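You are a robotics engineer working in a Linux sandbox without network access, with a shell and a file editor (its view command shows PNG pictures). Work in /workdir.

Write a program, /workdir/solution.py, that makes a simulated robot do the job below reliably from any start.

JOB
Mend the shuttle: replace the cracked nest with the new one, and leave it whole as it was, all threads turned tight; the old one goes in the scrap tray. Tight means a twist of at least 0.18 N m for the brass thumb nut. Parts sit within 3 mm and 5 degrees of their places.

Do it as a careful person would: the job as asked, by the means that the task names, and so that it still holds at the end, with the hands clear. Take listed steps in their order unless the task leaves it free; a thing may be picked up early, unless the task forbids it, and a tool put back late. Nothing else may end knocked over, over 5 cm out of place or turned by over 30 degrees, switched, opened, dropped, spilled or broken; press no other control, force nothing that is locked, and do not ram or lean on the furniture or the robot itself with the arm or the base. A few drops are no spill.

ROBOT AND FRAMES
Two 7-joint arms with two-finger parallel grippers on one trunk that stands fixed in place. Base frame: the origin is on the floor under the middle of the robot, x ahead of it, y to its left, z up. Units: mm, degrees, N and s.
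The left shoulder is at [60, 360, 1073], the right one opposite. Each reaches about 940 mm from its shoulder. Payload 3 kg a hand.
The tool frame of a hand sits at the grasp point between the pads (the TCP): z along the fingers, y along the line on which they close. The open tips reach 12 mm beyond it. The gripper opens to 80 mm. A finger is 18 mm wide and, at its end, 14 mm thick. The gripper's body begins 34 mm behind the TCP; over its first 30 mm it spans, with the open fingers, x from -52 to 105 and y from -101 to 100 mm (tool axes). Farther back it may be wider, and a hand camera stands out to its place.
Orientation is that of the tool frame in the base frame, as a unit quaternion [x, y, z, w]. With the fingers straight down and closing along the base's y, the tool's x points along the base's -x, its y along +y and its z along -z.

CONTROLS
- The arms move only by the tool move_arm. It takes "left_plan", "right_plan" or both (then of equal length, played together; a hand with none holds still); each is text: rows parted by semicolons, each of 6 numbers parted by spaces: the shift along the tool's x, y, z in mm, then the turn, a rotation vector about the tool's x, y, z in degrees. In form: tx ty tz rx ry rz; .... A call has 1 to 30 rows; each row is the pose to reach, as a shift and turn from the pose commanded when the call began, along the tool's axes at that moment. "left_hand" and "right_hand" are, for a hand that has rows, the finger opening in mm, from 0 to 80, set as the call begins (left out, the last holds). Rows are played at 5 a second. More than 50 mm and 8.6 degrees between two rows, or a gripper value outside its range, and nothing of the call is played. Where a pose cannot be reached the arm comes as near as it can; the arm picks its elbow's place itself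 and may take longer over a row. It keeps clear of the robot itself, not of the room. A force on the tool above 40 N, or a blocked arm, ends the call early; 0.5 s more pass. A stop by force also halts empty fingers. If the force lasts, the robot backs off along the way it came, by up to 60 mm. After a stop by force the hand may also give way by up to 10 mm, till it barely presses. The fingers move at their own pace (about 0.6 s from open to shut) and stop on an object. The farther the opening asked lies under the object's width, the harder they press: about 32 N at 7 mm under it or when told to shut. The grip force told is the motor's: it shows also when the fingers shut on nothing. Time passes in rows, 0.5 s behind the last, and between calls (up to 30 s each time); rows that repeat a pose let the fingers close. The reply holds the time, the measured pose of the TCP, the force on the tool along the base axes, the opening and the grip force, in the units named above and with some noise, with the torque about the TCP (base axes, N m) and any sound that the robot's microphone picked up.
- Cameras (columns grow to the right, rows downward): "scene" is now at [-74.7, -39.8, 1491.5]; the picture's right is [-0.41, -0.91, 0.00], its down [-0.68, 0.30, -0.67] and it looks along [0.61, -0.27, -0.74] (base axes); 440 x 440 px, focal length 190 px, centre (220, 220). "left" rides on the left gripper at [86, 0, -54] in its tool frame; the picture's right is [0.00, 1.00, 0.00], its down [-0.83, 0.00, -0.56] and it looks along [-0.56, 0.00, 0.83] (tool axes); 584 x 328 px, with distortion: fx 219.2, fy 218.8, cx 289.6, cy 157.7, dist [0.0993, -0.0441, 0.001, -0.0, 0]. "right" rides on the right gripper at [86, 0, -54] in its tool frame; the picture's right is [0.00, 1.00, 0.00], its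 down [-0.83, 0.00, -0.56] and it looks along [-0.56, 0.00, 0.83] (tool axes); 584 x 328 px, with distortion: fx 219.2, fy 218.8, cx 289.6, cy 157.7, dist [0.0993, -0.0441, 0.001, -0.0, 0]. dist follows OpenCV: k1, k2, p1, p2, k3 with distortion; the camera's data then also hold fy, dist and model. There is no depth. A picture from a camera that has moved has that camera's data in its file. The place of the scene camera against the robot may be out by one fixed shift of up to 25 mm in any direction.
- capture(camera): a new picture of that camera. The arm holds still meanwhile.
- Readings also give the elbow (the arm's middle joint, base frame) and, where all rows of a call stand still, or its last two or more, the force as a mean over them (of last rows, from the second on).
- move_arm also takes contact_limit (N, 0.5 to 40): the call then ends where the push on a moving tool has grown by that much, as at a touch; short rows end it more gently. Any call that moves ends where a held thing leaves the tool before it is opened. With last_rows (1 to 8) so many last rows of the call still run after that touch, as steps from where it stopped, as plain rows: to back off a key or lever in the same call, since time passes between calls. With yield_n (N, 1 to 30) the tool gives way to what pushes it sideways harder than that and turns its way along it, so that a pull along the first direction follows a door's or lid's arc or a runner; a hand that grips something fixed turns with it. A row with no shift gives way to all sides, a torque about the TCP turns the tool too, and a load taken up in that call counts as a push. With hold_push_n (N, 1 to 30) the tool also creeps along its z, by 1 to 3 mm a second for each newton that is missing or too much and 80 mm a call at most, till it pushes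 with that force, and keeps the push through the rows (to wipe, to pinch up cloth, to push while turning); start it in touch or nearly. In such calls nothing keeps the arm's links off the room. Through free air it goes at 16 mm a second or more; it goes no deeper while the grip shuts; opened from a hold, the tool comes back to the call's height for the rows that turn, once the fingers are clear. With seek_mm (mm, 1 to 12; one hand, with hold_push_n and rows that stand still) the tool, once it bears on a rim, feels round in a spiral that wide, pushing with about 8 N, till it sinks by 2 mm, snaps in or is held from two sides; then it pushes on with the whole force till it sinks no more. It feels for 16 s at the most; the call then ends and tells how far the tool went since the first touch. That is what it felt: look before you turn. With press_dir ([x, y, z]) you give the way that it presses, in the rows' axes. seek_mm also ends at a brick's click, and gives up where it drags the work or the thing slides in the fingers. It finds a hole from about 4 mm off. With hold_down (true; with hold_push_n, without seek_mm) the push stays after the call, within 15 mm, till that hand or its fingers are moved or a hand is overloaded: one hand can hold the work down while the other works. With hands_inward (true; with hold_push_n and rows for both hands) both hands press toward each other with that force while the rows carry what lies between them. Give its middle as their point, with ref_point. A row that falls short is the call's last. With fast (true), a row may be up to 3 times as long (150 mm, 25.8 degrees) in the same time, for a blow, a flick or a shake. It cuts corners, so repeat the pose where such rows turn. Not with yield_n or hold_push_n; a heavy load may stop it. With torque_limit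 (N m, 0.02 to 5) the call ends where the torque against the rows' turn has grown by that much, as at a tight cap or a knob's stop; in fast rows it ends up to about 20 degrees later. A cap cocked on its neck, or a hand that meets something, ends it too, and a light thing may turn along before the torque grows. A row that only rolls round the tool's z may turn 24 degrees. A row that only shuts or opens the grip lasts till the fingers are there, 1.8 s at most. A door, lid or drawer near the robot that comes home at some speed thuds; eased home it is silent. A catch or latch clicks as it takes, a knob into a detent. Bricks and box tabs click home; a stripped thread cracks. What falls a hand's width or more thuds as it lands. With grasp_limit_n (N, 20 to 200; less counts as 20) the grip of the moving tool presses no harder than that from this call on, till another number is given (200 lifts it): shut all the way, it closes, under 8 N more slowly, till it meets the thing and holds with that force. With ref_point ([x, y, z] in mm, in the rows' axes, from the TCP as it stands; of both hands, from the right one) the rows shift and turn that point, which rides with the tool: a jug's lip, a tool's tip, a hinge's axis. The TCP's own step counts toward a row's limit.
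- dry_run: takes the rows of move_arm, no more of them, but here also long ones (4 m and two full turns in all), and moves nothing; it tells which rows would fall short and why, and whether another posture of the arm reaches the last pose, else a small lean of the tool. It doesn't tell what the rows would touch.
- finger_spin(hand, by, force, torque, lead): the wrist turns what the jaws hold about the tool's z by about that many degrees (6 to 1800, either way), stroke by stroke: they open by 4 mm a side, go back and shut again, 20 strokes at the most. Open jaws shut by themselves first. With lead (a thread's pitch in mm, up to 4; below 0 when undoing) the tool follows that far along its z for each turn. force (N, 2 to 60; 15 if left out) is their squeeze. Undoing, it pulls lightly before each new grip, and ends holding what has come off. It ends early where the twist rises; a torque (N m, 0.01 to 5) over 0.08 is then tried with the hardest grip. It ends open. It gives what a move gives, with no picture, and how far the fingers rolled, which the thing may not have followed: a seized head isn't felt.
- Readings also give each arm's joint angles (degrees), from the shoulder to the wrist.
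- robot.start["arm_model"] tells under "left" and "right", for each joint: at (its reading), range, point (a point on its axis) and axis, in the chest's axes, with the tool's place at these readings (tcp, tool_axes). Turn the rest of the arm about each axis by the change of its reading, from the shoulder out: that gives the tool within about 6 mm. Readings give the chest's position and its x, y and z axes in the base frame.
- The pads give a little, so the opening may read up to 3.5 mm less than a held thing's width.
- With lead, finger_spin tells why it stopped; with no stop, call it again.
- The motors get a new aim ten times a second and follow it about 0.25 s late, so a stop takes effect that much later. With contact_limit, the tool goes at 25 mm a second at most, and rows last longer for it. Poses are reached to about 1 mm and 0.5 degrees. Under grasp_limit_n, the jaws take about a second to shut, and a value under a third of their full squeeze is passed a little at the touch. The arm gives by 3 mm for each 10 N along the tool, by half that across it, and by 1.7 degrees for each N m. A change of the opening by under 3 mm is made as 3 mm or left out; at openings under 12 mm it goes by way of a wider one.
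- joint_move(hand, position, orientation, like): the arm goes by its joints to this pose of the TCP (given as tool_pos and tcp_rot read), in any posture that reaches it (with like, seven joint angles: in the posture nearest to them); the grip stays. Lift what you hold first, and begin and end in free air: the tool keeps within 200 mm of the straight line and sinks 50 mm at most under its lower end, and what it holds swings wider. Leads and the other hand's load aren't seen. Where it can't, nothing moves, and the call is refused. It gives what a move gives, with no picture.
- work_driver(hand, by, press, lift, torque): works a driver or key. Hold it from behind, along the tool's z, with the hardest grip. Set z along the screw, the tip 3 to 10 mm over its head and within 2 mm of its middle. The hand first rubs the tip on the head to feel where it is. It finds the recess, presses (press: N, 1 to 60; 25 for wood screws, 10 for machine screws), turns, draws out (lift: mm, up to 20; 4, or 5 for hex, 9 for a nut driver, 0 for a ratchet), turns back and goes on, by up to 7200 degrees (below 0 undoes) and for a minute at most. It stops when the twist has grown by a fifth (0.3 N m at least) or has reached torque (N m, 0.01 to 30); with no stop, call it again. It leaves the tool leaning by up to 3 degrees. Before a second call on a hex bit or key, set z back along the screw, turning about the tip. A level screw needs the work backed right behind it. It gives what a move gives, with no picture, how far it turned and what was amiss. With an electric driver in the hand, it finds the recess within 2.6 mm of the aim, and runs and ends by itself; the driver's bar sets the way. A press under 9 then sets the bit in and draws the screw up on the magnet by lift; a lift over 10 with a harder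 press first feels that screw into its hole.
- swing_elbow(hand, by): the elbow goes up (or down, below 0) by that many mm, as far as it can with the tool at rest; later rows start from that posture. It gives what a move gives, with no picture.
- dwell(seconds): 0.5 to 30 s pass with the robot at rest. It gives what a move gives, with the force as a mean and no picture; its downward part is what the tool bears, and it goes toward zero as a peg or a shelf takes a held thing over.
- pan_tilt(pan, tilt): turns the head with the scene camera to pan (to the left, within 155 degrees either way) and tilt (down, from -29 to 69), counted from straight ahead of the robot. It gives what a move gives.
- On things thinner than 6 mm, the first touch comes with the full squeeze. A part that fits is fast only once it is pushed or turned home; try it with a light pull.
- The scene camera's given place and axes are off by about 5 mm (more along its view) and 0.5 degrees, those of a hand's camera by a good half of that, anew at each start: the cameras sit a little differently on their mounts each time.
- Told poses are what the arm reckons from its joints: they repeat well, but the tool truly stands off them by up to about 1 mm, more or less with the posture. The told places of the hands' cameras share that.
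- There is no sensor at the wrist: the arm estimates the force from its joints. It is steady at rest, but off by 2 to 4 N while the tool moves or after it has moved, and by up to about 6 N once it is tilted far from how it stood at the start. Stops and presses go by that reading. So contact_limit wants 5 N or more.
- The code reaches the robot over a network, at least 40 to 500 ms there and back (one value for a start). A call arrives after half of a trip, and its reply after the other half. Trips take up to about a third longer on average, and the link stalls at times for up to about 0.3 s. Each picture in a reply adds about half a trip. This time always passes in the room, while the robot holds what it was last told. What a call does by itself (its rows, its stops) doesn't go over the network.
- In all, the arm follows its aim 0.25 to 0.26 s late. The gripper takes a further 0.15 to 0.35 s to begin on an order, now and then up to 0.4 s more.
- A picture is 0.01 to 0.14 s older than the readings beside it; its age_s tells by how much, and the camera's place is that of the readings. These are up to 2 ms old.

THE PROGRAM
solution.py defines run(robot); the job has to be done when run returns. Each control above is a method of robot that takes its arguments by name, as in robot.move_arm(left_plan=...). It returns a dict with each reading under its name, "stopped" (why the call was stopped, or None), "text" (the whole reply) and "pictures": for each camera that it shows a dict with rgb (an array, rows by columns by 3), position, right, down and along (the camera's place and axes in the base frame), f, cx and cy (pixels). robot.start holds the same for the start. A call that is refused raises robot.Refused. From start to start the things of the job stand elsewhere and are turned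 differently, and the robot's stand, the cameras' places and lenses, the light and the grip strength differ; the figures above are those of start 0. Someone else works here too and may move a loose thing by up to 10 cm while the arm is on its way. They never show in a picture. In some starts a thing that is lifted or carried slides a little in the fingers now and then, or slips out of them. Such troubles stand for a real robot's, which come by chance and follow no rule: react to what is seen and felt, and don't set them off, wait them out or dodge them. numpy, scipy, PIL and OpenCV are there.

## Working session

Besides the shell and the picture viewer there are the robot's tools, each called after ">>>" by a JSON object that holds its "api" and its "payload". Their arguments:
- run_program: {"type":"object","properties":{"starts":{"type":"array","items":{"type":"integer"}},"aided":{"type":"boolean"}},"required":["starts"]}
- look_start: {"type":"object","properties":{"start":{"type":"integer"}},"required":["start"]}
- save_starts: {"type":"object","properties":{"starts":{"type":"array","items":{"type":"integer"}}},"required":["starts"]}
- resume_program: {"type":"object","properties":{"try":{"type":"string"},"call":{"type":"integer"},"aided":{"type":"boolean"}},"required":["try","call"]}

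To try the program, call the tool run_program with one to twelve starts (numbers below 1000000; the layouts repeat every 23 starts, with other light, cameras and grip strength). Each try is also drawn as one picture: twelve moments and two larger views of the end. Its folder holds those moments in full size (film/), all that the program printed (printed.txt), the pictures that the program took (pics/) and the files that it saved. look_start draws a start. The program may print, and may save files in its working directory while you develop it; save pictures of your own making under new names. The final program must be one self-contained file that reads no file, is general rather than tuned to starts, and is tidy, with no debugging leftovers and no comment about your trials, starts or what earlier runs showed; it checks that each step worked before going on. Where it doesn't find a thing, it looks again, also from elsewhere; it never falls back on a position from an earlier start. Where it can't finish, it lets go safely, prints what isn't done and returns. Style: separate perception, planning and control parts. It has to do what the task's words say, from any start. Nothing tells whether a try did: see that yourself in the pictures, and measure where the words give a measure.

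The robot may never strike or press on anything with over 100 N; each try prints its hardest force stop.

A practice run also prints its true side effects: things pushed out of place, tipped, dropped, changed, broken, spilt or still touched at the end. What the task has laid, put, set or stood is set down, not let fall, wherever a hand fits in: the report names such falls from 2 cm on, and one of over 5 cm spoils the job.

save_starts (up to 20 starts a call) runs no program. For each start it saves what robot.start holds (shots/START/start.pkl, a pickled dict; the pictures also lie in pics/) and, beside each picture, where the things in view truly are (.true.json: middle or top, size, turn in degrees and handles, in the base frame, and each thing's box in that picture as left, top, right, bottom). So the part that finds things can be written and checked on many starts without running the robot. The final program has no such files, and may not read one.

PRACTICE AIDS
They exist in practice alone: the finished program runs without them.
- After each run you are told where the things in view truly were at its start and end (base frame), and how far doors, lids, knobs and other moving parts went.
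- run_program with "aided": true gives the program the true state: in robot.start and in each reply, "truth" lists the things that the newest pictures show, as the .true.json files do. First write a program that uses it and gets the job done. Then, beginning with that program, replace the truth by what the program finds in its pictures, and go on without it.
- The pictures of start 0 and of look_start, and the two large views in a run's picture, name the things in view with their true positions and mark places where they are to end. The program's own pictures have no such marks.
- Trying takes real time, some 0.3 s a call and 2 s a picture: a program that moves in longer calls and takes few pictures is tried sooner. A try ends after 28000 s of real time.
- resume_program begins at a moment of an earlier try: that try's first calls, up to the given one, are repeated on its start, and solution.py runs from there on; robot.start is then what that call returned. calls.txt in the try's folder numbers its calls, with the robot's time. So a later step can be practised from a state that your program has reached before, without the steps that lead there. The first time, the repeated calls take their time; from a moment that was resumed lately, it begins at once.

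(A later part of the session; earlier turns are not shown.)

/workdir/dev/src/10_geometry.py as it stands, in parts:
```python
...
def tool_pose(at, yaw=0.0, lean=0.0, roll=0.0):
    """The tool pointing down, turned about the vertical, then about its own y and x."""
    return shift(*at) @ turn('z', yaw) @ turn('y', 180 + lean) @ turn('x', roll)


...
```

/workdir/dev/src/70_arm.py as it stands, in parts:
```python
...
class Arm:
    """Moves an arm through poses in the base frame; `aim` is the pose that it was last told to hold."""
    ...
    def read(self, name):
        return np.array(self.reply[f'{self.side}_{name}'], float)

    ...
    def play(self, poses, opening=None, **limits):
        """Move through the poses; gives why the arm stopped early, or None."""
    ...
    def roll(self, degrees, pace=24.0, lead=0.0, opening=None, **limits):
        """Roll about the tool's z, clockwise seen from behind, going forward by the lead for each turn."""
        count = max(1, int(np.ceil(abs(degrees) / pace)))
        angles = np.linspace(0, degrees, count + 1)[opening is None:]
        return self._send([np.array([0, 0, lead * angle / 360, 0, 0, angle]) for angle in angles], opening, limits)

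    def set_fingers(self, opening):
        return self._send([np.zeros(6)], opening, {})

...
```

```bash
cd /workdir && sed -n 260,420p runs/016_start0/log.txt | cut -c1-150 | grep -v "hand=39.0\|hand=0.0"
```

```text
 402.2 #213    dwell seconds=0.5 -> [ 769.8 -282.8  771.2] [16.3  0.1 -0. ] w 26.8 g 32.0 F [-1.7, 1.5, -0.5] Tz 0.12 j3,4 [-0.7, 83.6] ey -324.9 
 403.3 #214    dwell seconds=0.5 -> [ 769.8 -282.8  771.2] [16.2  0.1 -0. ] w 26.8 g 32.4 F [-1.5, 1.5, -0.6] Tz 0.13 j3,4 [-0.7, 83.6] ey -324.9 
 404.4 #215    dwell seconds=0.5 -> [ 769.8 -282.8  771.2] [16.2  0.1 -0. ] w 26.8 g 31.6 F [-1.3, 1.4, -0.7] Tz 0.13 j3,4 [-0.7, 83.6] ey -324.9 
 404.4 #215    . twist 0.12 (0.0s)
 406.4 #217    dwell seconds=0.5 -> [ 769.8 -282.8  771.2] [16.2  0.1 -0. ] w 38.7 g 0.1 F [-1.4, 1.1, -0.6] Tz -0.02 j3,4 [-0.7, 83.6] ey -324.9 
 407.4 #218    dwell seconds=0.5 -> [ 769.8 -282.8  771.2] [16.2  0.1 -0. ] w 38.7 g 0.1 F [-1.2, 0.9, -0.6] Tz -0.02 j3,4 [-0.7, 83.6] ey -324.9 
 408.5 #219    dwell seconds=0.5 -> [ 769.8 -282.8  771.2] [16.2  0.1 -0. ] w 38.7 g 0.0 F [-1.3, 0.9, -0.7] Tz -0.02 j3,4 [-0.7, 83.6] ey -324.9 
 409.6 #220    dwell seconds=0.5 -> [ 769.8 -282.8  771.2] [16.2  0.1 -0. ] w 38.7 g 0.1 F [-1.3, 0.9, -0.7] Tz -0.01 j3,4 [-0.7, 83.6] ey -324.9 
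 409.6 #220    . twist -0.02 (0.0s)
 413.7 #223    move_ plan=10 torque_limit=0.3 -> [ 770.2 -282.9  771. ] [115.2   0.1  -0.1] w 26.8 g 31.7 F [0.1, -0.7, -1.3] Tz 0.18 j3,4 [17.6, 83.0
 413.7 #223 NIP_UP first nut 40.0
 420.5 #226    move_ plan=16 torque_limit=0.4 -> [ 769.9 -283.   771.1] [30.9 -0.  -0. ] w 26.5 g 31.7 F [-1.5, 1.5, -0.3] Tz 0.16 j3,4 [2.5, 83.7] ey
 427.9 #230    move_ plan=16 torque_limit=0.4 -> [ 770.5 -282.6  771.2] [26.5 -0.  -0. ] w 26.5 g 32.1 F [-0.6, 0.6, -0.2] Tz -0.06 j3,4 [1.8, 83.4] e
 435.0 #234    move_ plan=16 torque_limit=0.4 -> [ 770.4 -282.6  771.2] [25.9 -0.  -0. ] w 26.5 g 32.1 F [-2.4, 0.1, -1.3] Tz 0.26 j3,4 [1.8, 83.4] ey
 444.0 #238    move_ plan=16 torque_limit=0.4 -> [ 770.1 -282.8  771.1] [16.4 -0.  -0. ] w 26.8 g 31.6 F [-2.0, 1.7, 0.5] Tz 0.13 j3,4 [0.1, 83.6] ey 
 445.1 #239    dwell seconds=0.5 -> [ 770.1 -282.8  771.1] [16.2 -0.  -0. ] w 26.8 g 32.3 F [-1.9, 1.3, 1.0] Tz 0.04 j3,4 [0.1, 83.5] ey -327.7 
 446.2 #240    dwell seconds=0.5 -> [ 770.1 -282.8  771.1] [16.2 -0.  -0. ] w 26.8 g 32.1 F [-1.2, 1.3, 0.2] Tz -0.06 j3,4 [0.1, 83.6] ey -327.7 
 447.2 #241    dwell seconds=0.5 -> [ 770.1 -282.8  771.1] [16.2 -0.  -0. ] w 26.8 g 31.8 F [-0.6, 1.1, -0.2] Tz -0.12 j3,4 [0.1, 83.6] ey -327.7 
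 448.3 #242    dwell seconds=0.5 -> [ 770.1 -282.8  771.1] [16.1 -0.  -0. ] w 26.8 g 32.3 F [0.2, 1.7, -0.1] Tz 0.0 j3,4 [0.1, 83.6] ey -327.7 
 448.3 #242    . twist -0.03 (0.0s)
 450.5 #244    dwell seconds=0.5 -> [ 770.1 -282.8  771.1] [16.1 -0.  -0. ] w 38.7 g 0.0 F [-1.3, 1.6, -0.4] Tz 0.03 j3,4 [0.1, 83.6] ey -327.7 
 451.6 #245    dwell seconds=0.5 -> [ 770.1 -282.8  771.1] [16.1 -0.  -0. ] w 38.7 g 0.0 F [-1.3, 1.7, -0.4] Tz 0.03 j3,4 [0.1, 83.6] ey -327.7 
 452.6 #246    dwell seconds=0.5 -> [ 770.1 -282.8  771.1] [16.1 -0.  -0. ] w 38.7 g 0.0 F [-1.3, 1.8, -0.3] Tz 0.01 j3,4 [0.1, 83.6] ey -327.7 
 453.7 #247    dwell seconds=0.5 -> [ 770.1 -282.8  771.1] [16.1 -0.  -0. ] w 38.7 g 0.1 F [-1.2, 1.6, -0.3] Tz 0.01 j3,4 [0.1, 83.6] ey -327.7 
 453.7 #247    . twist 0.02 (0.0s)
 457.3 #250    move_ plan=10 torque_limit=0.3 -> [ 770.1 -282.6  771.6] [115.8   0.   -0. ] w 26.8 g 31.8 F [-3.1, 0.1, 1.2] Tz 0.06 j3,4 [18.4, 83.0]
 457.3 #250 NIP_UP first nut 40.0
 464.2 #253    move_ plan=16 torque_limit=0.4 -> [ 770.1 -282.9  771.5] [27.1 -0.2  0.1] w 26.8 g 32.0 F [-1.1, 1.9, -0.9] Tz 0.08 j3,4 [2.6, 83.9] ey
 469.7 #257    move_ plan=16 torque_limit=0.4 -> [ 770.  -282.9  771.2] [31.4 -0.1  0. ] w 26.5 g 32.2 F [0.6, 0.0, -0.1] Tz 0.06 j3,4 [3.4, 83.8] ey 
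 476.1 #261    move_ plan=16 torque_limit=0.4 -> [ 770.1 -283.1  771.5] [29.5 -0.1  0. ] w 26.5 g 31.8 F [-2.0, -0.4, -0.1] Tz 0.14 j3,4 [3.1, 83.8] e
 482.8 #265    move_ plan=16 torque_limit=0.4 -> [ 770.2 -282.8  771.5] [29.7 -0.  -0. ] w 26.5 g 31.8 F [-0.8, 0.4, -0.2] Tz 0.04 j3,4 [3.1, 83.6] ey
 487.9 #269    move_ plan=10 torque_limit=0.3 -> [ 770.5 -283.2  771.3] [113.2   0.   -0. ] w 26.5 g 31.8 F [0.0, 0.7, -0.2] Tz 0.07 j3,4 [18.4, 82.9]
 487.9 #269 NIP_UP first nut 40.0
 493.4 #272    move_ plan=16 torque_limit=0.4 -> [ 770.1 -282.8  771.6] [33.8 -0.  -0. ] w 26.5 g 32.6 F [-0.6, 1.2, -0.2] Tz -0.09 j3,4 [4.2, 83.6] e
 499.9 #276    move_ plan=16 torque_limit=0.4 -> [ 770.1 -282.8  771.6] [33.1 -0.  -0. ] w 26.5 g 32.6 F [-1.9, 0.8, 0.5] Tz 0.19 j3,4 [4.0, 83.6] ey 
 503.2 #278    move_ plan=1 contact_limit=15 -> [ 769.9 -282.9  817.1] [33.1  0.1 -0. ] w 38.5 g 0.1 F [-0.7, 0.3, -1.8] Tz -0.1 j3,4 [4.4, 85.3] ey -
 503.2 #279    . observe shuttle 0.78 [ 769.9 -245.1  720.3] h90.0 t0.0, orange 0.95, brass 0.96 (0.1s)
 503.2 #279    . gauge first nut 0.0 (0.0s)
 503.2 #279 START_THREAD second nut
 503.2 #279 PICK_UP second nut
 503.2 #279    . grasp second nut [ 637.7 -166.1  735.1] [30. -0. -0.] off [0. 0. 3.] op 44 (0.0s)
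 505.4 #280    move_ plan=5 hand=44.0 -> [ 637.2 -166.4  789.8] [30.  -0.1 -0.2] w 43.7 g 0.1 F [-1.2, -0.7, 1.1] Tz 0.03 j3,4 [5.0, 113.1] ey -295.0 
 505.4 #281    . observe orange 0.97, brass 0.95 ERR tray [ 2.2 -1.3  0.4] (0.1s)
 505.4 #281    . grasp second nut [ 637.9 -166.   735.1] [30. -0. -0.] off [0. 0. 3.] op 44 (0.0s)
 506.4 #282    move_ plan=1 hand=44.0 -> [ 637.4 -166.5  789.9] [30.  -0.1 -0.2] w 43.7 g 0.1 F [-1.3, -0.5, 1.2] Tz 0.03 j3,4 [5.0, 113.0] ey -295.0 
 509.2 #283    move_ plan=2 contact_limit=8 -> [ 638.  -165.8  735.6] [30.   0.1  0.4] w 43.7 g 0.1 F [-0.4, 0.9, -1.2] Tz 0.18 j3,4 [3.6, 110.3] ey -
 509.2 #284    . observe brass 0.93 ERR tray [ 2.2 -1.3  0.4] (0.0s)
 513.5 #286    move_ plan=2 contact_limit=15 -> [ 638.  -166.   790.5] [30.   0.1  0.4] w 27.0 g 31.8 F [-2.1, 0.3, -0.6] Tz 0.12 j3,4 [4.5, 112.9] ey
 513.5 #287    . in_hand 0.91 [ 0.2 -0.1  3.5] axis [  0.6  -0.1 -57.3] (0.0s)
 513.5 #287    . observe orange 0.97 ERR tray [ 2.2 -1.3  0.4] (0.1s)
 517.0 #288    move_ plan=13 -> [ 770.  -206.9  790.5] [120.    0.6  -0.1] w 27.0 g 31.7 F [-2.2, 0.8, 1.2] Tz 0.08 j3,4 [20.4, 79.8] ey -349.2 
 517.0 #289    . in_hand 0.90 [ 0.8 -0.1  3. ] axis [  0.3  -0.2 -57.3] (0.0s)
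 517.0 #289    . observe shuttle 0.68 [ 770.  -244.7  720.1] h90.1 t0.0 ERR tray [ 2.2 -1.3  0.4] (0.1s)
 517.9 #290    move_ plan=1 -> [ 769.6 -205.8  787.5] [120.1   0.3   0.4] w 27.0 g 32.4 F [-0.5, -0.5, -0.8] Tz 0.13 j3,4 [20.6, 80.2] ey -349.9 
 519.7 #291    move_ plan=10 contact_limit=6 -> [ 769.7 -206.3  778.4] [120.1   0.3   0.4] w 27.0 g 32.4 F [-1.4, 1.0, -1.2] Tz 0.11 j3,4 [20.3, 79.6]
 519.7 #291    . touch_down 0.8 (0.0s)
 524.3 #292    move_ plan=20 hold_push_n=5 -> [ 770.5 -207.4  777.5] [-40.1   0.3   0.5] w 27.0 g 31.8 F [-3.6, -0.4, 2.7] Tz 0.06 j3,4 [-8.2, 78.7] e
 526.3 #293    move_ plan=7 hold_push_n=5 -> [ 770.  -207.6  777.3] [-95.6   0.2   0.4] w 27.0 g 31.7 F [-2.0, -0.1, 4.1] Tz 0.11 j3,4 [-17.6, 78.8] e
 528.3 #294    move_ plan=8 contact_limit=6 -> [ 770.  -207.6  777.3] [-95.6   0.2   0.4] w 27.0 g 31.9 F [-0.2, 0.6, -0.4] Tz 0.09 j3,4 [-17.6, 78.9]
 529.1 #295    move_ plan=1 -> [ 770.  -207.6  777.3] [-95.6   0.2   0.4] w 27.0 g 32.5 F [-0.2, 0.6, -0.1] Tz 0.08 j3,4 [-17.6, 78.9] ey -251.1 
 529.1 #295 TIGHTEN second nut
 535.8 #298    move_ plan=10 torque_limit=0.3 -> [ 769.8 -207.   776.5] [-100.3    0.2    0. ] w 26.8 g 32.3 F [-3.8, 0.0, 0.3] Tz 0.07 j3,4 [-18.3, 7
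 543.0 #301    move_ plan=10 torque_limit=0.3 -> [ 769.9 -206.9  775.7] [-100.1    0.    -0.2] w 26.5 g 31.9 F [-2.2, 2.3, 0.8] Tz -0.02 j3,4 [-18.1, 
 549.5 #304    move_ plan=10 torque_limit=0.3 -> [ 770.2 -206.7  775.1] [-100.1    0.1   -0.1] w 26.8 g 32.0 F [-0.7, 0.5, -0.8] Tz 0.14 j3,4 [-17.9, 
 556.0 #307    move_ plan=10 torque_limit=0.3 -> [ 770.1 -207.5  773.5] [-100.6    0.2    0.1] w 26.5 g 32.4 F [-4.6, -1.2, 0.6] Tz -0.01 j3,4 [-17.8,
 563.5 #310    move_ plan=10 torque_limit=0.3 -> [ 770.2 -206.3  772.7] [-100.1    0.    -0. ] w 26.5 g 31.9 F [-0.5, 0.1, 0.9] Tz 0.06 j3,4 [-17.7, 7
 572.8 #313    move_ plan=10 torque_limit=0.3 -> [ 770.1 -207.3  772.1] [-100.1    0.1    0.1] w 26.8 g 32.1 F [-3.1, -2.0, 2.1] Tz 0.02 j3,4 [-17.6, 
 580.1 #316    move_ plan=10 torque_limit=0.3 -> [ 769.9 -206.8  771.6] [-100.     0.2   -0.1] w 27.0 g 32.3 F [-1.6, 0.9, -0.1] Tz 0.13 j3,4 [-17.5, 
 586.8 #319    move_ plan=10 torque_limit=0.3 -> [ 769.8 -206.8  771. ] [-36.5   0.   -0.1] w 26.8 g 32.1 F [-2.2, 0.7, 0.4] Tz 0.04 j3,4 [-6.3, 79.5]
 586.8 #319 NIP_UP second nut 40.0
 597.3 #322    move_ plan=16 torque_limit=0.4 -> [ 769.9 -206.9  771.4] [17.1 -0.  -0. ] w 26.5 g 32.5 F [-3.3, 1.0, 2.3] Tz 0.11 j3,4 [3.4, 79.5] ey 
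 601.4 #326    move_ plan=16 torque_limit=0.4 -> [ 769.8 -207.   771.4] [38.3  0.1 -0. ] w 26.8 g 32.1 F [-3.1, 0.3, -0.1] Tz 0.0 j3,4 [7.2, 79.4] ey 
 605.3 #329    move_ plan=16 torque_limit=0.4 -> [ 769.9 -206.9  771.5] [38.5 -0.  -0. ] w 26.8 g 32.1 F [-1.7, 0.3, 0.6] Tz 0.15 j3,4 [7.3, 79.3] ey 
 608.9 #331    move_ plan=1 contact_limit=15 -> [ 769.7 -207.   817. ] [38.5 -0.  -0. ] w 38.7 g 0.0 F [0.4, 0.5, -1.3] Tz 0.07 j3,4 [7.8, 81.3] ey -3
 608.9 #332    . observe shuttle 0.77 [ 769.9 -244.7  719.7] h90.1 t0.0, orange 0.94, olive 0.93 (0.1s)
 608.9 #332    . gauge second nut -0.1 (0.0s)
 608.9 #332 INSPECT
 611.3 #333    move_ plan=7 hand=80.0 -> [663.5  -0.4 870.4] [ 0.3 -0.  -0. ] w 80.1 g 0.0 F [-0.4, 2.4, 0.6] Tz 0.12 j3,4 [3.3, 89.7] ey -230.1 
 611.3 #334    . observe orange 0.83, olive 0.94 ERR tray [ 2.  -1.   0.4] (0.1s)
 614.3 #335    move_ plan=7 hand=80.0 -> [ 754.5 -244.2  840.8] [ 0.3 -0.  -0. ] w 80.1 g 0.1 F [-2.3, 0.4, -0.1] Tz 0.08 j3,4 [0.6, 89.1] ey -316.1 
 614.3 #336    . observe shuttle 0.81 [ 769.9 -244.8  720.2] h90.0 t0.0 ERR tray [ 2.  -1.   0.4] (0.0s)
 614.3 #336    . gauge new nest -0.1 (0.0s)
 614.3 #336    . gauge first nut -0.0 (0.0s)
 614.3 #336    . gauge second nut -0.1 (0.0s)
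 614.3 #336 WITHDRAW
 614.3 #336 BACK_OFF
 616.5 #337    move_ plan=6 hand=80.0 -> [ 640.  -169.2 1002.8] [-0.2  0.1  0.1] w 80.1 g 0.0 F [-0.1, 1.2, 1.4] Tz 0.05 j3,4 [2.9, 109.7] ey -312.9 
 616.5 #337 PRINT The shuttle is mended.
```

```bash
cd /workdir && cat dev/src/70_arm.py dev/src/80_job.py
```

```text
# =============================================================================
# Control: one arm
# =============================================================================

class Trouble(Exception):
    """A step did not work out."""


class Arm:
    """Moves an arm through poses in the base frame; `aim` is the pose that it was last told to hold."""

    ROWS = 20

    def __init__(self, robot, side):
        self.robot, self.side, self.reply = robot, side, robot.start
        self.aim = self.pose
        self.camera_offsets = []

    def read(self, name):
        return np.array(self.reply[f'{self.side}_{name}'], float)

    @property
    def pose(self):
        return frame(self.read('tool_pos'), Rotation.from_quat(self.read('tcp_rot')).as_matrix().T)

    @property
    def yaw(self):
        return tool_angles(self.aim)[0]

    @property
    def width(self):
        return float(self.read('width'))

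    def _call(self, control, **arguments):
        try:
            self.reply = getattr(self.robot, control)(**arguments)
        except self.robot.Refused as refusal:
            raise Trouble(f'{control} was refused: {refusal}') from refusal
        return self.reply['stopped']

    def _send(self, rows, opening, limits):
        """Play rows in one call, and work out where that leaves the aim; gives why the call stopped, if it did."""
        arguments = {f'{self.side}_plan': '; '.join(' '.join(f'{value:.3f}' for value in row) for row in rows)}
        if opening is not None:
            arguments[f'{self.side}_hand'] = float(opening)
        told = self.aim @ nudge(rows[-1])
        stopped = self._call('move_arm', **arguments, **limits)
        miss = self._row(told, self.pose)
        strayed = np.linalg.norm(miss[:3]) > 4 or np.linalg.norm(miss[3:]) > 3
        self.aim = self.pose if stopped or strayed or 'hold_push_n' in limits else told @ nudge(0.4 * miss)
        return stopped

    @staticmethod
    def _row(start, pose):
        step = inverse(start) @ pose
        return np.r_[step[:3, 3], Rotation.from_matrix(step[:3, :3]).as_rotvec(degrees=True)]

    def play(self, poses, opening=None, **limits):
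        """Move through the poses; gives why the arm stopped early, or None."""
        for first in range(0, len(poses), self.ROWS):
            stopped = self._send([self._row(self.aim, pose) for pose in poses[first:first + self.ROWS]],
                                 None if first else opening, limits)
            if stopped:
                return stopped
        return None

    def roll(self, degrees, pace=24.0, lead=0.0, opening=None, **limits):
        """Roll about the tool's z, clockwise seen from behind, going forward by the lead for each turn."""
        count = max(1, int(np.ceil(abs(degrees) / pace)))
        angles = np.linspace(0, degrees, count + 1)[opening is None:]
        return self._send([np.array([0, 0, lead * angle / 360, 0, 0, angle]) for angle in angles], opening, limits)

    def set_fingers(self, opening):
        return self._send([np.zeros(6)], opening, {})

    def change_posture(self, joints):
        stopped = self._call('joint_move', hand=self.side, position=self.aim[:3, 3].tolist(),
                             orientation=Rotation.from_matrix(self.aim[:3, :3]).as_quat().tolist(), like=joints.tolist())
        if stopped:
            self.aim = self.pose
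        return stopped

    def twist(self):
        """The torque on the tool about the vertical, as a mean of a few readings."""
        readings = []
        for _ in range(4):
            self._call('dwell', seconds=0.5)
            readings.append(self.read('torque')[2])
        return float(np.mean(readings))

    def view(self, camera):
        picture = self.robot.capture(camera=self.side)['pictures'][self.side]
        tool = frame(picture['position'], [picture[axis] for axis in ('right', 'down', 'along')]) @ inverse(CAMERA_SEAT)
        self.camera_offsets.append(self.pose[:3, 3] - tool[:3, 3])
        return View(picture, shift(*np.mean(self.camera_offsets, axis=0)) @ tool, self.width, camera)


# =============================================================================
# Control: looking, picking up and setting down
# =============================================================================

HOVER = 55.0

# Tool poses from the arm's shoulder that overlook the bench, and where the idle hand waits.
LOOKOUTS = [tool_pose((580, 190, -70)), tool_pose((580, -10, -70)), tool_pose((680, 90, -120), lean=10),
            tool_pose((520, 330, -40), 25), tool_pose((460, 40, 0), lean=10)]
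WAITING = tool_pose((420, -60, -23))


class Worker:
    """The right arm, with what it knows of the scene. Each skill checks its outcome and raises Trouble."""

    def __init__(self, robot):
        self.arm, self.chain = Arm(robot, 'right'), Chain(robot.start, 'right')
        self.scene = Scene()
        self.planner = Planner(self.chain, self.scene)

    # ----- moving

    def checked(self, stopped, touch_expected=False):
        """Pass on why a call stopped, unless the held part is gone or the arm met something unforeseen."""
        name = self.scene.held
        if name and (self.arm.width < 8 or 'left the tool' in (stopped or '')):
            self.scene.lose(name, self.arm.pose[:3, 3])
            raise Trouble(f'the {name} slipped out of the fingers')
        if stopped and not touch_expected:
            raise Trouble(stopped)
        return stopped

    def move(self, poses, opening=None, **limits):
        self.checked(self.arm.play(poses, opening, **limits))

    def feel(self, poses, force):
        """Move till something bears with this force; gives whether it did."""
        return bool(self.checked(self.arm.play(poses, contact_limit=force), touch_expected=True))

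    def travel(self, goal, opening=None, then=()):
        """Go to a pose by a clear route, in a posture that also suits the poses that follow."""
        corners = self.planner.route(self.arm.aim, goal, max(self.arm.width, opening or 0))
        if corners is None:
            raise Trouble('there is no clear way for the hand')
        path = []
        for a, b in itertools.pairwise(corners):
            if not np.allclose(a, b):
                path += [a] + glide(a, b, 22 if self.scene.held else 45)
        if distance(self.arm.aim, corners[0]) > 2:
            self.move(glide(self.arm.aim, corners[0], 22))
        posture = self.chain.posture_for(self.arm.read('joint angles'), corners[0], [*path, *then], self.scene.room)
        if posture is not None:
            self.checked(self.arm.change_posture(posture))
        self.move(path[1:] + [goal], opening)

    def line_up(self, tool, opening=None):
        """Bring the tool exactly to a pose close by."""
        for _ in range(4):
            self.move(glide(self.arm.aim, tool), opening)
            if distance(self.arm.pose, tool) < 0.4 and angle_between(self.arm.pose, tool) < 0.5:
                return

    def rise(self, height):
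        start = self.arm.pose
        self.move(glide(start, above(start, height)), contact_limit=15)

    def shut(self, width, tool=None):
        """Close the fingers, at a pose close by if one is given, on something of this width."""
        self.move([self.arm.aim if tool is None else tool] * 2, 0)
        for _ in range(3):
            if self.arm.read('grasp_force') < 12 or self.arm.width > width + 2:
                self.checked(self.arm.set_fingers(0))
        if not width - 4 < self.arm.width < width + 2:
            raise Trouble(f'the fingers shut to {self.arm.width:.0f} mm, not on something of {width:.0f} mm')

    # ----- looking

    def glance(self):
        view = self.arm.view(self.scene.camera)
        self.scene.observe(view)
        return view

    def look(self):
        """Take a picture; all parts have to be accounted for after it."""
        view = self.glance()
        for name in self.scene.missing:
            raise Trouble(f'the {name} is not where it was')
        return view

    def survey(self):
        """Find the shuttle from above the bench, then measure it and map the room from closer by."""
        scene, views, shuttle = self.scene, [], None
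        for lookout in LOOKOUTS:
            self.move(glide(self.arm.aim, shift(*self.chain.shoulder) @ lookout), OPEN)
            views.append(self.arm.view(scene.camera))
            if len(views) == 2:
                seat_camera(views, scene.camera)
            if len(views) >= 3 and (shuttle := find_shuttle(views[-3:], AS_FOUND.values())) is not None:
                break
        else:
            raise Trouble('the shuttle cannot be found')
        for offset, yaw in (((0, 0, 130), 0), ((-20, 10, 150), 60)):
            self.move(glide(self.arm.aim, tool_pose(shuttle[:3, 3] + offset, yaw)))
            views.append(self.arm.view(scene.camera))
        scene.set_up(views, shuttle)
        while scene.missing:
            views.append(self.hunt(next(iter(scene.missing))))
        scene.map_room(views)

    def hunt(self, name):
        """Look for a missing part, first where it was last seen and then all over the mat; gives the last view."""
        scene, examined = self.scene, []
        places = [(scene.missing[name], 150, 2)] + [
            (scene.shuttle.at + (x, y, 0), 200, 3) for x, y in ((-60, 0), (-60, -160), (-40, 200), (100, -90), (100, 120))]
        for place, height, sides in places:
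            for tool in itertools.islice(self.planner.viewpoints(place, height), sides):
                self.travel(tool, None if scene.held else OPEN)
                view = self.glance()
                if name not in scene.missing:
                    return view
                search = scene.search(name, [view])
                hint, grade = best_of([search.anywhere(), search.anywhere(free=True)])
                if grade > POSSIBLE and sum(np.linalg.norm(hint.at - other) < 30 for other in examined) < 2:
                    examined.append(hint.at)
                    if self.examine(name, hint.at):
                        return view
        raise Trouble(f'the {name} cannot be found')

    def examine(self, name, place):
        """Look closely from several sides at what may be a missing part; gives whether it is."""
        views = []
        for tool in itertools.islice(self.planner.viewpoints(place, 100 if name in NUTS else 130), 3):
            self.travel(tool)
            views.append(self.glance())
            if name not in self.scene.missing:
                return True
        return bool(views) and self.scene.identify(name, views, place)

    # ----- picking up

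    def ways_to_bench(self, name):
        return [self.planner.on_bench(name, self.arm.aim, upright) for upright in (True, False)]

    def fetch(self, name, goals):
        """Get a part into the hand so that it can reach a goal, if need be by setting it down elsewhere first."""
        for _ in range(5):
            if not self.scene.held:
                self.pick_up(name, goals)
            if self.planner.release(name, self.scene.hold, self.arm.width, goals) is not None:
                return
            self.set_aside()
        raise Trouble(f'the {name} cannot be taken the right way')

    def pick_up(self, name, goals=None):
        scene = self.scene
        choices = ([goals] if goals else []) + self.ways_to_bench(name)
        for attempt in range(5):
            grasp = next(filter(None, (self.planner.grasp(name, choice, self.arm.yaw) for choice in choices)), None)
            if grasp is None:
                raise Trouble(f'there is no room to grasp the {name}')
            hover = above(grasp.tool, HOVER)
            if attempt and distance(hover, self.arm.aim) < 15 and angle_between(hover, self.arm.aim) < 20:
                break
            self.travel(hover, grasp.opening, [grasp.tool])
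            self.look()
        else:
            raise Trouble(f'the {name} does not stay in its place')

        expected = scene.parts[name].pose
        self.move(glide(self.arm.aim, hover), grasp.opening)
        if self.feel(glide(hover, grasp.tool), 8):
            self.planner.blocked.append(grasp.tool)
            raise Trouble(f'the hand met something on its way down to the {name}')
        self.look()
        if distance(scene.parts[name].pose, expected) > 4:
            raise Trouble(f'the {name} has moved')
        self.shut(grasp.width)
        scene.take(name, grasp.hold)
        self.rise(HOVER)
        self.look()

    # ----- setting down

    def carry_over(self, goals, height, then=lambda tool: [tool]):
        """Bring the held part over a goal and see how it sits in the fingers; gives the tool pose for letting go."""
        name = self.scene.held
        for attempt in range(5):
            tool = self.planner.release(name, self.scene.hold, self.arm.width, goals)
            if tool is None:
                raise Trouble(f'the {name} cannot be set down as it is held')
            hover = above(tool, height)
            if attempt and distance(hover, self.arm.aim) < 4 and angle_between(hover, self.arm.aim) < 4:
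                return tool
            self.travel(hover, then=then(tool))
            self.look()
        raise Trouble(f'the {name} does not stay still in the fingers')

    def touch_down(self, tool):
        """Lower the held part to about this pose till it bears; gives how far above the pose that was."""
        gentle = [above(tool, z) for z in np.arange(6, -8, -1.5) if tool[2, 3] + z < self.arm.aim[2, 3]]
        if not self.feel(glide(self.arm.aim, gentle[0]) + gentle[1:], 6):
            raise Trouble(f'nothing bears the {self.scene.held}')
        return self.arm.pose[2, 3] - tool[2, 3]

    def let_go(self, tool, mounted=False):
        self.scene.put(tool @ self.scene.hold, mounted)
        self.checked(self.arm.set_fingers(self.arm.width + PLAY))
        self.rise(HOVER)

    def set_down(self, goals):
        tool = self.carry_over(goals, 48)
        self.move(glide(self.arm.aim, above(tool, 48)))
        if self.touch_down(tool) > 10:
            raise Trouble(f'something is under the {self.scene.held}')
        self.let_go(tool)
        self.look()

    def set_aside(self):
        """Set the held part down on the mat, upright if the hold allows it."""
        name = self.scene.held
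        for goals in self.ways_to_bench(name):
            if self.planner.release(name, self.scene.hold, self.arm.width, goals) is not None:
                return self.set_down(goals)
        return self.lay_down()

    def lay_down(self):
        """Lower the held part straight down onto whatever is there, and let it go."""
        start, name = self.arm.aim, self.scene.held
        depth = start[2, 3] - self.scene.room.bench
        self.feel([above(start, -z) for z in np.arange(2, depth, 2)], 6)
        self.let_go(self.arm.pose)
        self.scene.lose(name, start[:3, 3])

    def back_off(self):
        """After trouble: let go of whatever is fast, and rise clear of the things on the bench."""
        scene, start = self.scene, self.arm.pose
        height = scene.room.bench + 80 - start[2, 3]
        if scene.held and height > 0 and self.feel([above(start, z) for z in np.arange(2, height + 2, 2)], 12):
            name = scene.held
            scene.put(self.arm.pose @ scene.hold, mounted=name in NUTS)
            if name not in NUTS or np.linalg.norm((scene.parts[name].pose - scene.seat(name))[:2, 3]) > 5:
                scene.lose(name, start[:3, 3])
        if not scene.held:
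            if self.arm.read('grasp_force') > 5:
                self.arm.set_fingers(min(self.arm.width + PLAY, OPEN))
            if height > 0:
                self.rise(height)


# =============================================================================
# Control: the job
# =============================================================================

TIGHT = 0.18    # N m


class Mending(Worker):
    """Takes the steps that the state of the scene calls for, so that one that fails is simply taken again."""

    def __init__(self, robot):
        super().__init__(robot)
        self.tight = set()
        self.inspected = False

    # ----- nuts

    def reach_nut(self, name, yaw, sweep):
        """Bring the open fingers round a nut on its stud; gives the place for the TCP."""
        def place():
            return self.scene.parts[name].at + [0, 0, RISE + 0.3]

        if np.linalg.norm(self.arm.aim[:3, 3] - place()) > 8:
            self.travel(tool_pose(place() + [0, 0, 40], yaw), NUT_WIDTH + PLAY + 5,
                        glide(tool_pose(place(), yaw), tool_pose(place(), yaw + sweep)))
            self.gauge(name, self.look())
            self.line_up(tool_pose(place() + [0, 0, 40], yaw))
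            self.move([tool_pose(place(), yaw)], contact_limit=8)
        return place()

    def gauge(self, name, view):
        """How far a part on the studs is above its seat, as a view shows it."""
        height = self.scene.gauge(name, view)
        if height is None:
            self.scene.lose(name, self.scene.seat(name)[:3, 3])
            raise Trouble(f'the {name} is not on the shuttle')
        return height

    def turn_nut(self, name, place, start, end, **manner):
        """Grip a nut anew at one yaw and turn it to another; `place` follows it. Gives whether it held back."""
        if abs(self.arm.yaw - start) > 2 or self.arm.read('grasp_force') > 5:
            self.checked(self.arm.roll(self.arm.yaw - start, opening=NUT_WIDTH + PLAY))
        self.shut(NUT_WIDTH, tool_pose(place, start))
        self.centre(place)
        stopped = self.checked(self.arm.roll(start - end, lead=PITCH, **manner), 'torque_limit' in manner)
        self.centre(place)
        place[2] = self.scene.screw(name, start - self.arm.yaw) + RISE + 0.3
        return bool(stopped)

    def centre(self, place):
        """The jaws pull the hand onto the nut's axis along the line on which they close."""
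        closing = self.arm.pose[:2, 1]
        place[:2] += closing * ((self.arm.pose[:2, 3] - place[:2]) @ closing)

    def comes_free(self):
        """Pull lightly at the held nut."""
        start = self.arm.pose
        fast = self.feel([above(start, z) for z in range(1, 9)], 6)
        if fast:
            self.move([start])
        return not fast

    def unscrew(self, name):
        scene = self.scene
        low, high = self.planner.stroke(name)
        place = self.reach_nut(name, low, high - low)
        for _ in range(int((THREAD + 3) / PITCH * 360 / max(high - low, 60))):
            self.turn_nut(name, place, low, high)
            nut = scene.parts[name].pose
            if nut[2, 3] - scene.seat(name)[2, 3] > THREAD - 1.5:
                scene.take(name, shift(z=RISE) @ turn('y', 180))
                if self.comes_free():
                    self.rise(10)
                    self.look()
                    return self.set_aside()
                scene.put(nut, mounted=True)
        raise Trouble(f'the {name} does not come off')

    def park(self, name):
        if not self.scene.held:
            self.pick_up(name)
        self.set_aside()

    def start_thread(self, name):
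        scene, goals = self.scene, self.planner.on_thread(name)
        low, high = self.planner.stroke(name)

        def stroke(tool):
            return [spun(tool, -angle, (tool @ scene.hold)[:3, 3]) for angle in range(8, high - low + 1, 8)]

        self.fetch(name, goals)
        for attempt in range(3):
            tool = self.carry_over(goals, 12, stroke)
            self.line_up(above(tool, 10))
            self.touch_down(tool)
            if attempt:
                self.seek()
            self.move(stroke(self.arm.aim), hold_push_n=5)
            if not self.comes_free():
                scene.put(above(scene.seat(name), THREAD), mounted=True)
                scene.screw(name, high - low)
                return
        raise Trouble(f'the {name} does not take the thread')

    def seek(self):
        """Feel round for the studs' holes."""
        self.checked(self.arm.play([self.arm.aim] * 2, hold_push_n=8, seek_mm=4), touch_expected=True)

    def tighten(self, name):
        scene = self.scene
        low, high = self.planner.stroke(name)
        place = self.reach_nut(name, high, low - high)
        for _ in range(int((THREAD + 3) / PITCH * 360 / max(high - low, 60))):
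            held_back = self.turn_nut(name, place, high, low, torque_limit=0.3)
            down = scene.parts[name].at[2] - scene.seat(name)[2, 3] < 0.1
            if (held_back or down) and self.nip_up(name, place, (low + high) / 2 + 30):
                break
        else:
            raise Trouble(f'the {name} does not get tight')
        self.rise(45)
        if self.gauge(name, self.look()) > 2:
            raise Trouble(f'the {name} is tight but not down on the nest')
        self.tight.add(name)

    def nip_up(self, name, place, yaw):
        """Turn a nut slowly till it bears the twist or the pads slide on it; gives whether it is tight."""
        proofs = 0
        for _ in range(4):
            if self.turn_nut(name, place, yaw, yaw - 24, pace=1.5, torque_limit=0.4):
                proofs += yaw - self.arm.yaw < 8
                self.checked(self.arm.set_fingers(NUT_WIDTH + PLAY))
            else:
                twist = self.arm.twist()
                self.checked(self.arm.set_fingers(NUT_WIDTH + PLAY))
                if twist - self.arm.twist() < TIGHT:
                    return False
                proofs += 1
            if proofs == 2:
                return True
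        return False

    # ----- nests

    def scrap(self, name):
        self.fetch(name, self.planner.in_tray)
        self.set_down(self.planner.in_tray)
        if not self.scene.in_tray(name):
            raise Trouble(f'the {name} is not in the tray')

    def fit(self, name):
        self.fetch(name, self.planner.on_studs)
        height = STUD_TOP - PLATE_TOP + 8
        tool = self.carry_over(self.planner.on_studs, height)
        self.line_up(above(tool, height - 2))
        if self.touch_down(tool) > 2.5:
            self.seek()
            if self.touch_down(above(self.arm.aim, tool[2, 3] - self.arm.aim[2, 3])) > 2.5:
                raise Trouble(f'the {name} does not go down over the studs')
        self.let_go(tool, mounted=True)
        if self.gauge(name, self.look()) > 2:
            self.scene.lose(name, tool[:3, 3])
            raise Trouble(f'the {name} is not down on the plate')

    # ----- the whole

    def inspect(self, _):
        """A last look at the tray and at the shuttle."""
        for place, height in ((self.scene.parts['tray'].at, 150), (self.scene.seat('new nest')[:3, 3], 120)):
            for tool in itertools.islice(self.planner.viewpoints(place, height), 1):
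                self.travel(tool, OPEN)
            view = self.look()
        for name in ('new nest', *NUTS):
            if self.gauge(name, view) > 2:
                self.tight.discard(name)
        self.inspected = True

    def next_step(self):
        """The step that is due, and the part that it is about; None when all is done."""
        scene = self.scene
        for name in scene.missing:
            return self.hunt, name
        if 'new nest' not in scene.mounted:
            for nut in sorted(NUTS, key=lambda name: name != scene.held):
                if nut in scene.mounted:
                    return self.unscrew, nut
                if nut == scene.held or scene.in_the_way(nut):
                    return self.park, nut
        if not scene.in_tray('old nest'):
            return self.scrap, 'old nest'
        if 'new nest' not in scene.mounted:
            return self.fit, 'new nest'
        for nut in NUTS:
            if nut not in scene.mounted:
                return self.start_thread, nut
            if nut not in self.tight:
                return self.tighten, nut
        return None if self.inspected else (self.inspect, None)

    def work(self):
        self.survey()
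        failures = collections.Counter()
        for _ in range(80):
            if (due := self.next_step()) is None:
                return
            step, name = due
            try:
                if self.scene.held and step != self.hunt and (self.scene.held != name or failures[due] % 2):
                    self.set_aside()
                step(name)
            except Trouble as trouble:
                print(f'Trouble: {trouble}')
                failures[due] += 1
                if failures[due] > (1 if step == self.hunt else 7):
                    raise
                self.back_off()
        raise Trouble('too many tries')

    def withdraw(self):
        """Set down what is still held, and take the hand away."""
        if self.scene.room:
            self.back_off()
            if self.scene.held:
                self.set_aside()
            self.travel(shift(*self.chain.shoulder) @ LOOKOUTS[0], OPEN)

    def undone(self):
        done = {'the old nest is not in the scrap tray': self.scene.in_tray('old nest'),
                'the new nest is not on the shuttle': 'new nest' in self.scene.mounted,
                **{f'the {nut} is not tight on the new nest': nut in self.tight for nut in NUTS}}
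        return [text for text, is_done in done.items() if not is_done]


def clear_left_arm(robot):
    arm = Arm(robot, 'left')
    arm.play(glide(arm.aim, shift(*Chain(robot.start, 'left').shoulder) @ WAITING))


def run(robot):
    job = Mending(robot)
    for stage in (functools.partial(clear_left_arm, robot), job.work, job.withdraw):
        try:
            stage()
        except Trouble as trouble:
            print(f'Stopped: {trouble}')
    undone = job.undone()
    print('Not done: ' + '; '.join(undone) if undone else 'The shuttle is mended.')
```

```bash
cd /workdir && ls runs runs/016_start0 && cat dev/debug.py dev/build.py && for r in runs/0{08,09,10,11,12,13,14,15}*; do echo $r; ls $r | tr '\n' ' '; echo; done
```

```text
runs:
002_start1
003_start0
004_start0
005_start0
006_start0
007_start0
008_start0
009_start0
010_start0
011_start0
012_start0
013_start0
014_start1
014_start4
015_start0
015_start10
015_start11
015_start12
015_start15
015_start17
015_start19
015_start3
015_start6
015_start9
016_start0

runs/016_start0:
calls.txt
film
film.png
log.txt
pics
printed.txt
shots.pkl
solution.py
# ---------------------------------------------------------------- practice logging (not part of the final program)
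import pickle as _pickle, time as _time, traceback as _tb, builtins as _b
_LOG, _SHOTS, _NOW = [], [], {'t': 0.0, 'n': 0, 'truth': None}
np.set_printoptions(precision=1, suppress=True, linewidth=250)
def _log(*a): _LOG.append('%6.1f #%d ' % (_NOW['t'], _NOW['n']) + ' '.join(map(str, a)))
def print(*a):
    _log('PRINT', *a); _b.print('%.0fs #%d' % (_NOW['t'], _NOW['n']), *[str(x)[:170] for x in a])
def _p(pose): return '%s %s' % (pose[:3, 3], tool_angles(pose))
def _t(pose): return '%s h%.1f t%.1f' % (pose[:3, 3], heading(pose[:, 0]), tilt_of(pose))
class _Robot:
    def __init__(s, r): s._r, s.start, s.Refused = r, r.start, r.Refused
    def __getattr__(s, name):
        def call(**kw):
            try: rep = getattr(s._r, name)(**kw)
            except s.Refused as e:
                _log('REFUSED', name, e); raise
            _NOW['n'] += 1; _NOW['t'] = rep.get('time', _NOW['t'])
            if rep.get('truth'): _NOW['truth'] = rep['truth']
            if name != 'capture':
                k = {a: (b.count(';') + 1 if a.endswith('plan') else b) for a, b in kw.items() if a not in ('position', 'orientation', 'like', 'hand')}
                skip = ('left_', 'right_', 'chest', 'head pan', 'time', 'right joints', 'left joints')
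                extra = ' | '.join(l for l in rep['text'].split('\n') if not l.startswith(skip))
                P = frame(rep['right_tool_pos'], Rotation.from_quat(rep['right_tcp_rot']).as_matrix().T)
                _log('  ', name[:5], ' '.join('%s=%s' % (a.replace('right_', ''), round(b, 2)) for a, b in k.items()), '->', _p(P), 'w', rep['right_width'], 'g', rep['right_grasp_force'],
                     'F', rep['right_contact_force'], 'Tz', rep['right_torque'][2], 'j3,4', rep['right_joint angles'][2:4], 'ey', rep['right_elbow'][1], extra[:160])
            return rep
        return call
def _wrap(cls, name, show=None, before=False):
    f = getattr(cls, name)
    def g(self, *a, **k):
        if before: _log(name.upper(), *[x for x in a if isinstance(x, (str, int, float))])
        t0 = _time.process_time(); r = f(self, *a, **k)
        if show: _log('   .', name, show(self, r, *a), '(%.1fs)' % (_time.process_time() - t0))
        return r
    g.__name__ = name
    setattr(cls, name, g)
def _sight(self, r, *a): return '%s %.2f %s' % (self.kind.colour, r.grade, r.thing and _t(r.thing.pose))
for _n in ('survey', 'hunt', 'examine', 'pick_up', 'set_down', 'set_aside', 'lay_down', 'back_off'): _wrap(Worker, _n, before=True)
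for _n in ('unscrew', 'park', 'start_thread', 'tighten', 'nip_up', 'scrap', 'fit', 'inspect', 'withdraw', 'seek'): _wrap(Mending, _n, before=True)
_wrap(Worker, 'touch_down', lambda s, r, *a: '%.1f' % r)
_wrap(Arm, 'twist', lambda s, r, *a: '%.2f' % r)
_wrap(Scene, 'gauge', lambda s, r, *a: '%s %s' % (a[0], r if r is None else round(r, 1)))
_wrap(Scene, 'identify', lambda s, r, *a: '%s %s' % (a[0], r and _t(s.parts[a[0]].pose)))
_wrap(Planner, 'grasp', lambda s, r, *a: r and '%s %s off %s op %d' % (a[0], _p(r.tool), r.hold[:3, 3], r.opening))
_wrap(Search, 'anywhere', _sight)
_wrap(Search, 'in_hand', lambda s, r, *a: '%.2f %s axis %s' % (r.grade, (inverse(s.views[-1].tool) @ r.thing.pose)[:3, 3], (inverse(s.views[-1].tool) @ r.thing.pose)[:3, 2] * 57.3))
_GR = []
_refine, _anywhere = Search.refine, Search.anywhere
def _refine2(self, pose, free=False):
    r = _refine(self, pose, free)
    if not getattr(self, 'inner', False): _GR.append('%s %.2f' % (self.kind.colour, r.grade))
    return r
def _anywhere2(self, *a, **k):
    self.inner = True
    try: return _anywhere(self, *a, **k)
    finally: self.inner = False
Search.refine, Search.anywhere = _refine2, _anywhere2
_fit_shuttle = fit_shuttle
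def fit_shuttle(views, pose, *a, **k):
    r = _fit_shuttle(views, pose, *a, **k)
    if len(views) == 1: _GR.append('shuttle %.2f %s' % (r[1], _t(r[0])))
    return r
def _snap(s, view):
    _SHOTS.append(dict(n=_NOW['n'], tool=view.tool, opening=view.opening, error=s.camera.error, cast=s.camera.cast, shuttle=s.shuttle.pose,
                       parts={n: t.pose for n, t in s.parts.items()}, mounted=set(s.mounted), held=s.held, hold=s.hold, missing=dict(s.missing)))
    out = ', '.join(_GR); _GR.clear()
    if _NOW['truth']:
        names = {'tray': 'scrap tray', 'old nest': 'cracked nest', 'new nest': 'new nest'}
        est = {n: t.pose for n, t in s.parts.items()}
        if s.held: est[s.held] = view.tool @ s.hold
        for n, pose in est.items():
            c = carry(pose, [0, 0, 20 if n == 'tray' else -3 if n in NUTS else 0])
            tr = [np.array(t['centre']) for t in _NOW['truth'] if t['name'] == names.get(n, 'brass thumb nut') and 'centre' in t]
            if tr:
                e = min((c - t for t in tr), key=np.linalg.norm)
                if np.abs(e).max() > 1.3 and (n not in NUTS or len(tr) == 2 or np.abs(e).max() < 30): out += ' ERR %s %s' % (n, e)
    return out
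_wrap(Scene, 'observe', lambda s, r, view: _snap(s, view))
_wrap(Scene, 'set_up', lambda s, r, views, _: _snap(s, views[-1]) + ' ' + _t(s.shuttle.pose) + ' ' + str({n: _t(t.pose) for n, t in s.parts.items()}))
_init = Mending.__init__
def _init2(self, robot): _init(self, robot); _NOW['job'] = self
Mending.__init__ = _init2
_run = run
def run(robot):
    try: _run(_Robot(robot))
    except Exception:
        _b.print(_tb.format_exc()); _log(_tb.format_exc())
    finally:
        open('log.txt', 'w').write('\n'.join(_LOG) + '\n')
        room = _NOW['job'].scene.room
        room = room and {k: (v.astype(np.float16) if k == 'gaps' else v) for k, v in room.__dict__.items() if k != 'grid'}
        _pickle.dump(dict(shots=_SHOTS, room=room, start={k: v for k, v in robot.start.items() if k != 'pictures'}), open('shots.pkl', 'wb'))
import glob,sys
src=''.join(open(f).read() for f in sorted(glob.glob('/workdir/dev/src/*.py')))
extra=''.join('\n\n'+open('/workdir/dev/'+n+'.py').read() for n in sys.argv[1:])
open('/workdir/solution.py','w').write(src+extra)
print(len(src.splitlines()),'lines',sys.argv[1:])
runs/008_start0
calls.txt film film.png pics printed.txt solution.py 
runs/009_start0
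calls.txt film film.png pics printed.txt solution.py 
runs/010_start0
calls.txt film film.png pics printed.txt solution.py 
runs/011_start0
calls.txt film film.png pics printed.txt solution.py 
runs/012_start0
calls.txt film film.png pics printed.txt solution.py 
runs/013_start0
calls.txt film film.png pics printed.txt solution.py 
runs/014_start1
calls.txt film film.png log.pkl pics printed.txt solution.py 
runs/014_start4
calls.txt film film.png log.pkl pics printed.txt solution.py 
runs/015_start0
calls.txt film film.png log.pkl log.txt pics printed.txt solution.py 
runs/015_start10
calls.txt film film.png log.pkl log.txt pics printed.txt solution.py 
runs/015_start11
calls.txt film film.png log.pkl log.txt pics printed.txt solution.py 
runs/015_start12
calls.txt film film.png log.pkl log.txt pics printed.txt solution.py 
runs/015_start15
calls.txt film film.png log.pkl log.txt pics printed.txt solution.py 
runs/015_start17
calls.txt film film.png log.pkl log.txt pics printed.txt solution.py 
runs/015_start19
calls.txt film film.png log.pkl log.txt pics printed.txt solution.py 
runs/015_start3
calls.txt film film.png log.pkl log.txt pics printed.txt solution.py 
runs/015_start6
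calls.txt film film.png log.pkl log.txt pics printed.txt solution.py 
runs/015_start9
calls.txt film film.png log.pkl log.txt pics printed.txt solution.py 
```

```bash
cd /workdir && cat > dev/exp_torque.py <<'EOF'
def run(robot):
    arm = Arm(robot, 'right')
    out = []
    def nut():
        rep = robot.capture(camera='right')
        c = [t for t in rep.get('truth', []) if t['name'] == 'brass thumb nut']
        c = [t for t in c if abs(t['centre'][1] + 283) < 8]
        return {k: v for k, v in c[0].items() if k not in ('name', 'box', 'size')} if c else None
    def say(*a):
        out.append(' '.join(map(str, a)))
    def regrip(yaw):
        p = tool_pose((770, -282.7, 771.5), yaw)
        arm.roll(arm.yaw - yaw, opening=39)
        arm.play([p, p], 0)
        for _ in range(2):
            if arm.read('grasp_force') < 12: arm.set_fingers(0)
    try:
        say('start', arm.yaw, nut())
        # free running
        for lim in (0.1, 0.15, 0.2, 0.25):
            for k in range(2):
                y = arm.yaw
                s = arm.roll(12, pace=1.5, torque_limit=lim)
                say('free', lim, 'went %.1f' % (y - arm.yaw), s and s[:120])
        arm.roll(arm.yaw - 10)
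        for k in range(14):
            arm.roll(4, pace=2)
            say('step yaw %.1f' % arm.yaw, 'Tz', arm.read('torque')[2], 'w', arm.width, nut())
        for lim in (0.2, 0.25, 0.3, 0.35, 0.4, 0.45, 0.2, 0.25, 0.3, 0.35, 0.4, 0.45):
            regrip(40)
            y = arm.yaw
            s = arm.roll(24, pace=1.5, torque_limit=lim)
            say('tight', lim, 'went %.1f' % (y - arm.yaw), 'Tz', arm.read('torque')[2], 'w', arm.width, s and s[:120], nut())
    finally:
        open('log.txt', 'w').write('\n'.join(out) + '\n')
EOF
python dev/build.py exp_torque
```

```text
1801 lines ['exp_torque']
```

>>> {"api": "resume_program", "payload": {"try": "016_start0", "call": 180, "aided": true}}

```text
start 0: the program ran to its end; ended at 457 s after 86 calls; force stops 0; side effects: nest nut is still touched; picture: runs/017_start0/film.png
truly, at the start (base frame, mm): new nest middle [642.0, -404.0, 732.0], turned 47.0 degrees; brass thumb nut middle [770.0, -207.0, 765.0], turned -90.0 degrees; brass thumb nut middle [770.0, -283.0, 765.0], turned -90.0 degrees; cracked nest middle [770.0, -245.0, 744.0], turned -90.0 degrees; scrap tray top [716.0, 1.0, 724.0], turned -91.0 degrees; white plug middle [605.0, 142.0, 726.0], turned 180.0 degrees; white plug middle [651.0, 142.0, 726.0], turned -180.0 degrees; scrap tray middle [716.0, 1.0, 740.0], turned -91.0 degrees; white test lead middle [628.0, 259.0, 722.0]; power lever middle [772.0, 257.0, 811.0], turned to -22.0 degrees (shut -22.0, open 22.0); green test lead middle [791.0, 106.0, 722.0]
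truly, at the end (base frame, mm): new nest middle [770.0, -245.0, 744.0], turned 89.0 degrees; brass thumb nut middle [770.0, -283.0, 765.0], turned -52.0 degrees; cracked nest middle [716.0, 1.0, 736.0], turned 179.0 degrees; scrap tray top [716.0, 1.0, 724.0], turned -91.0 degrees; leaflet middle [1034.0, -202.0, 853.0], turned -72.0 degrees; scrap tray middle [716.0, 1.0, 740.0], turned -91.0 degrees; white test lead middle [628.0, 259.0, 722.0]; white plug middle [605.0, 142.0, 726.0], turned 180.0 degrees; green test lead middle [791.0, 106.0, 722.0]; green plug middle [908.0, 83.0, 726.0], turned -90.0 degrees; white plug middle [651.0, 142.0, 726.0], turned -180.0 degrees; green plug middle [908.0, 129.0, 726.0], turned -90.0 degrees
truly, parts that move: power lever turns from -22 (shut) to 22 (open) degrees: -22 at the start, -22 to -22 on the way, -22 at the end
```

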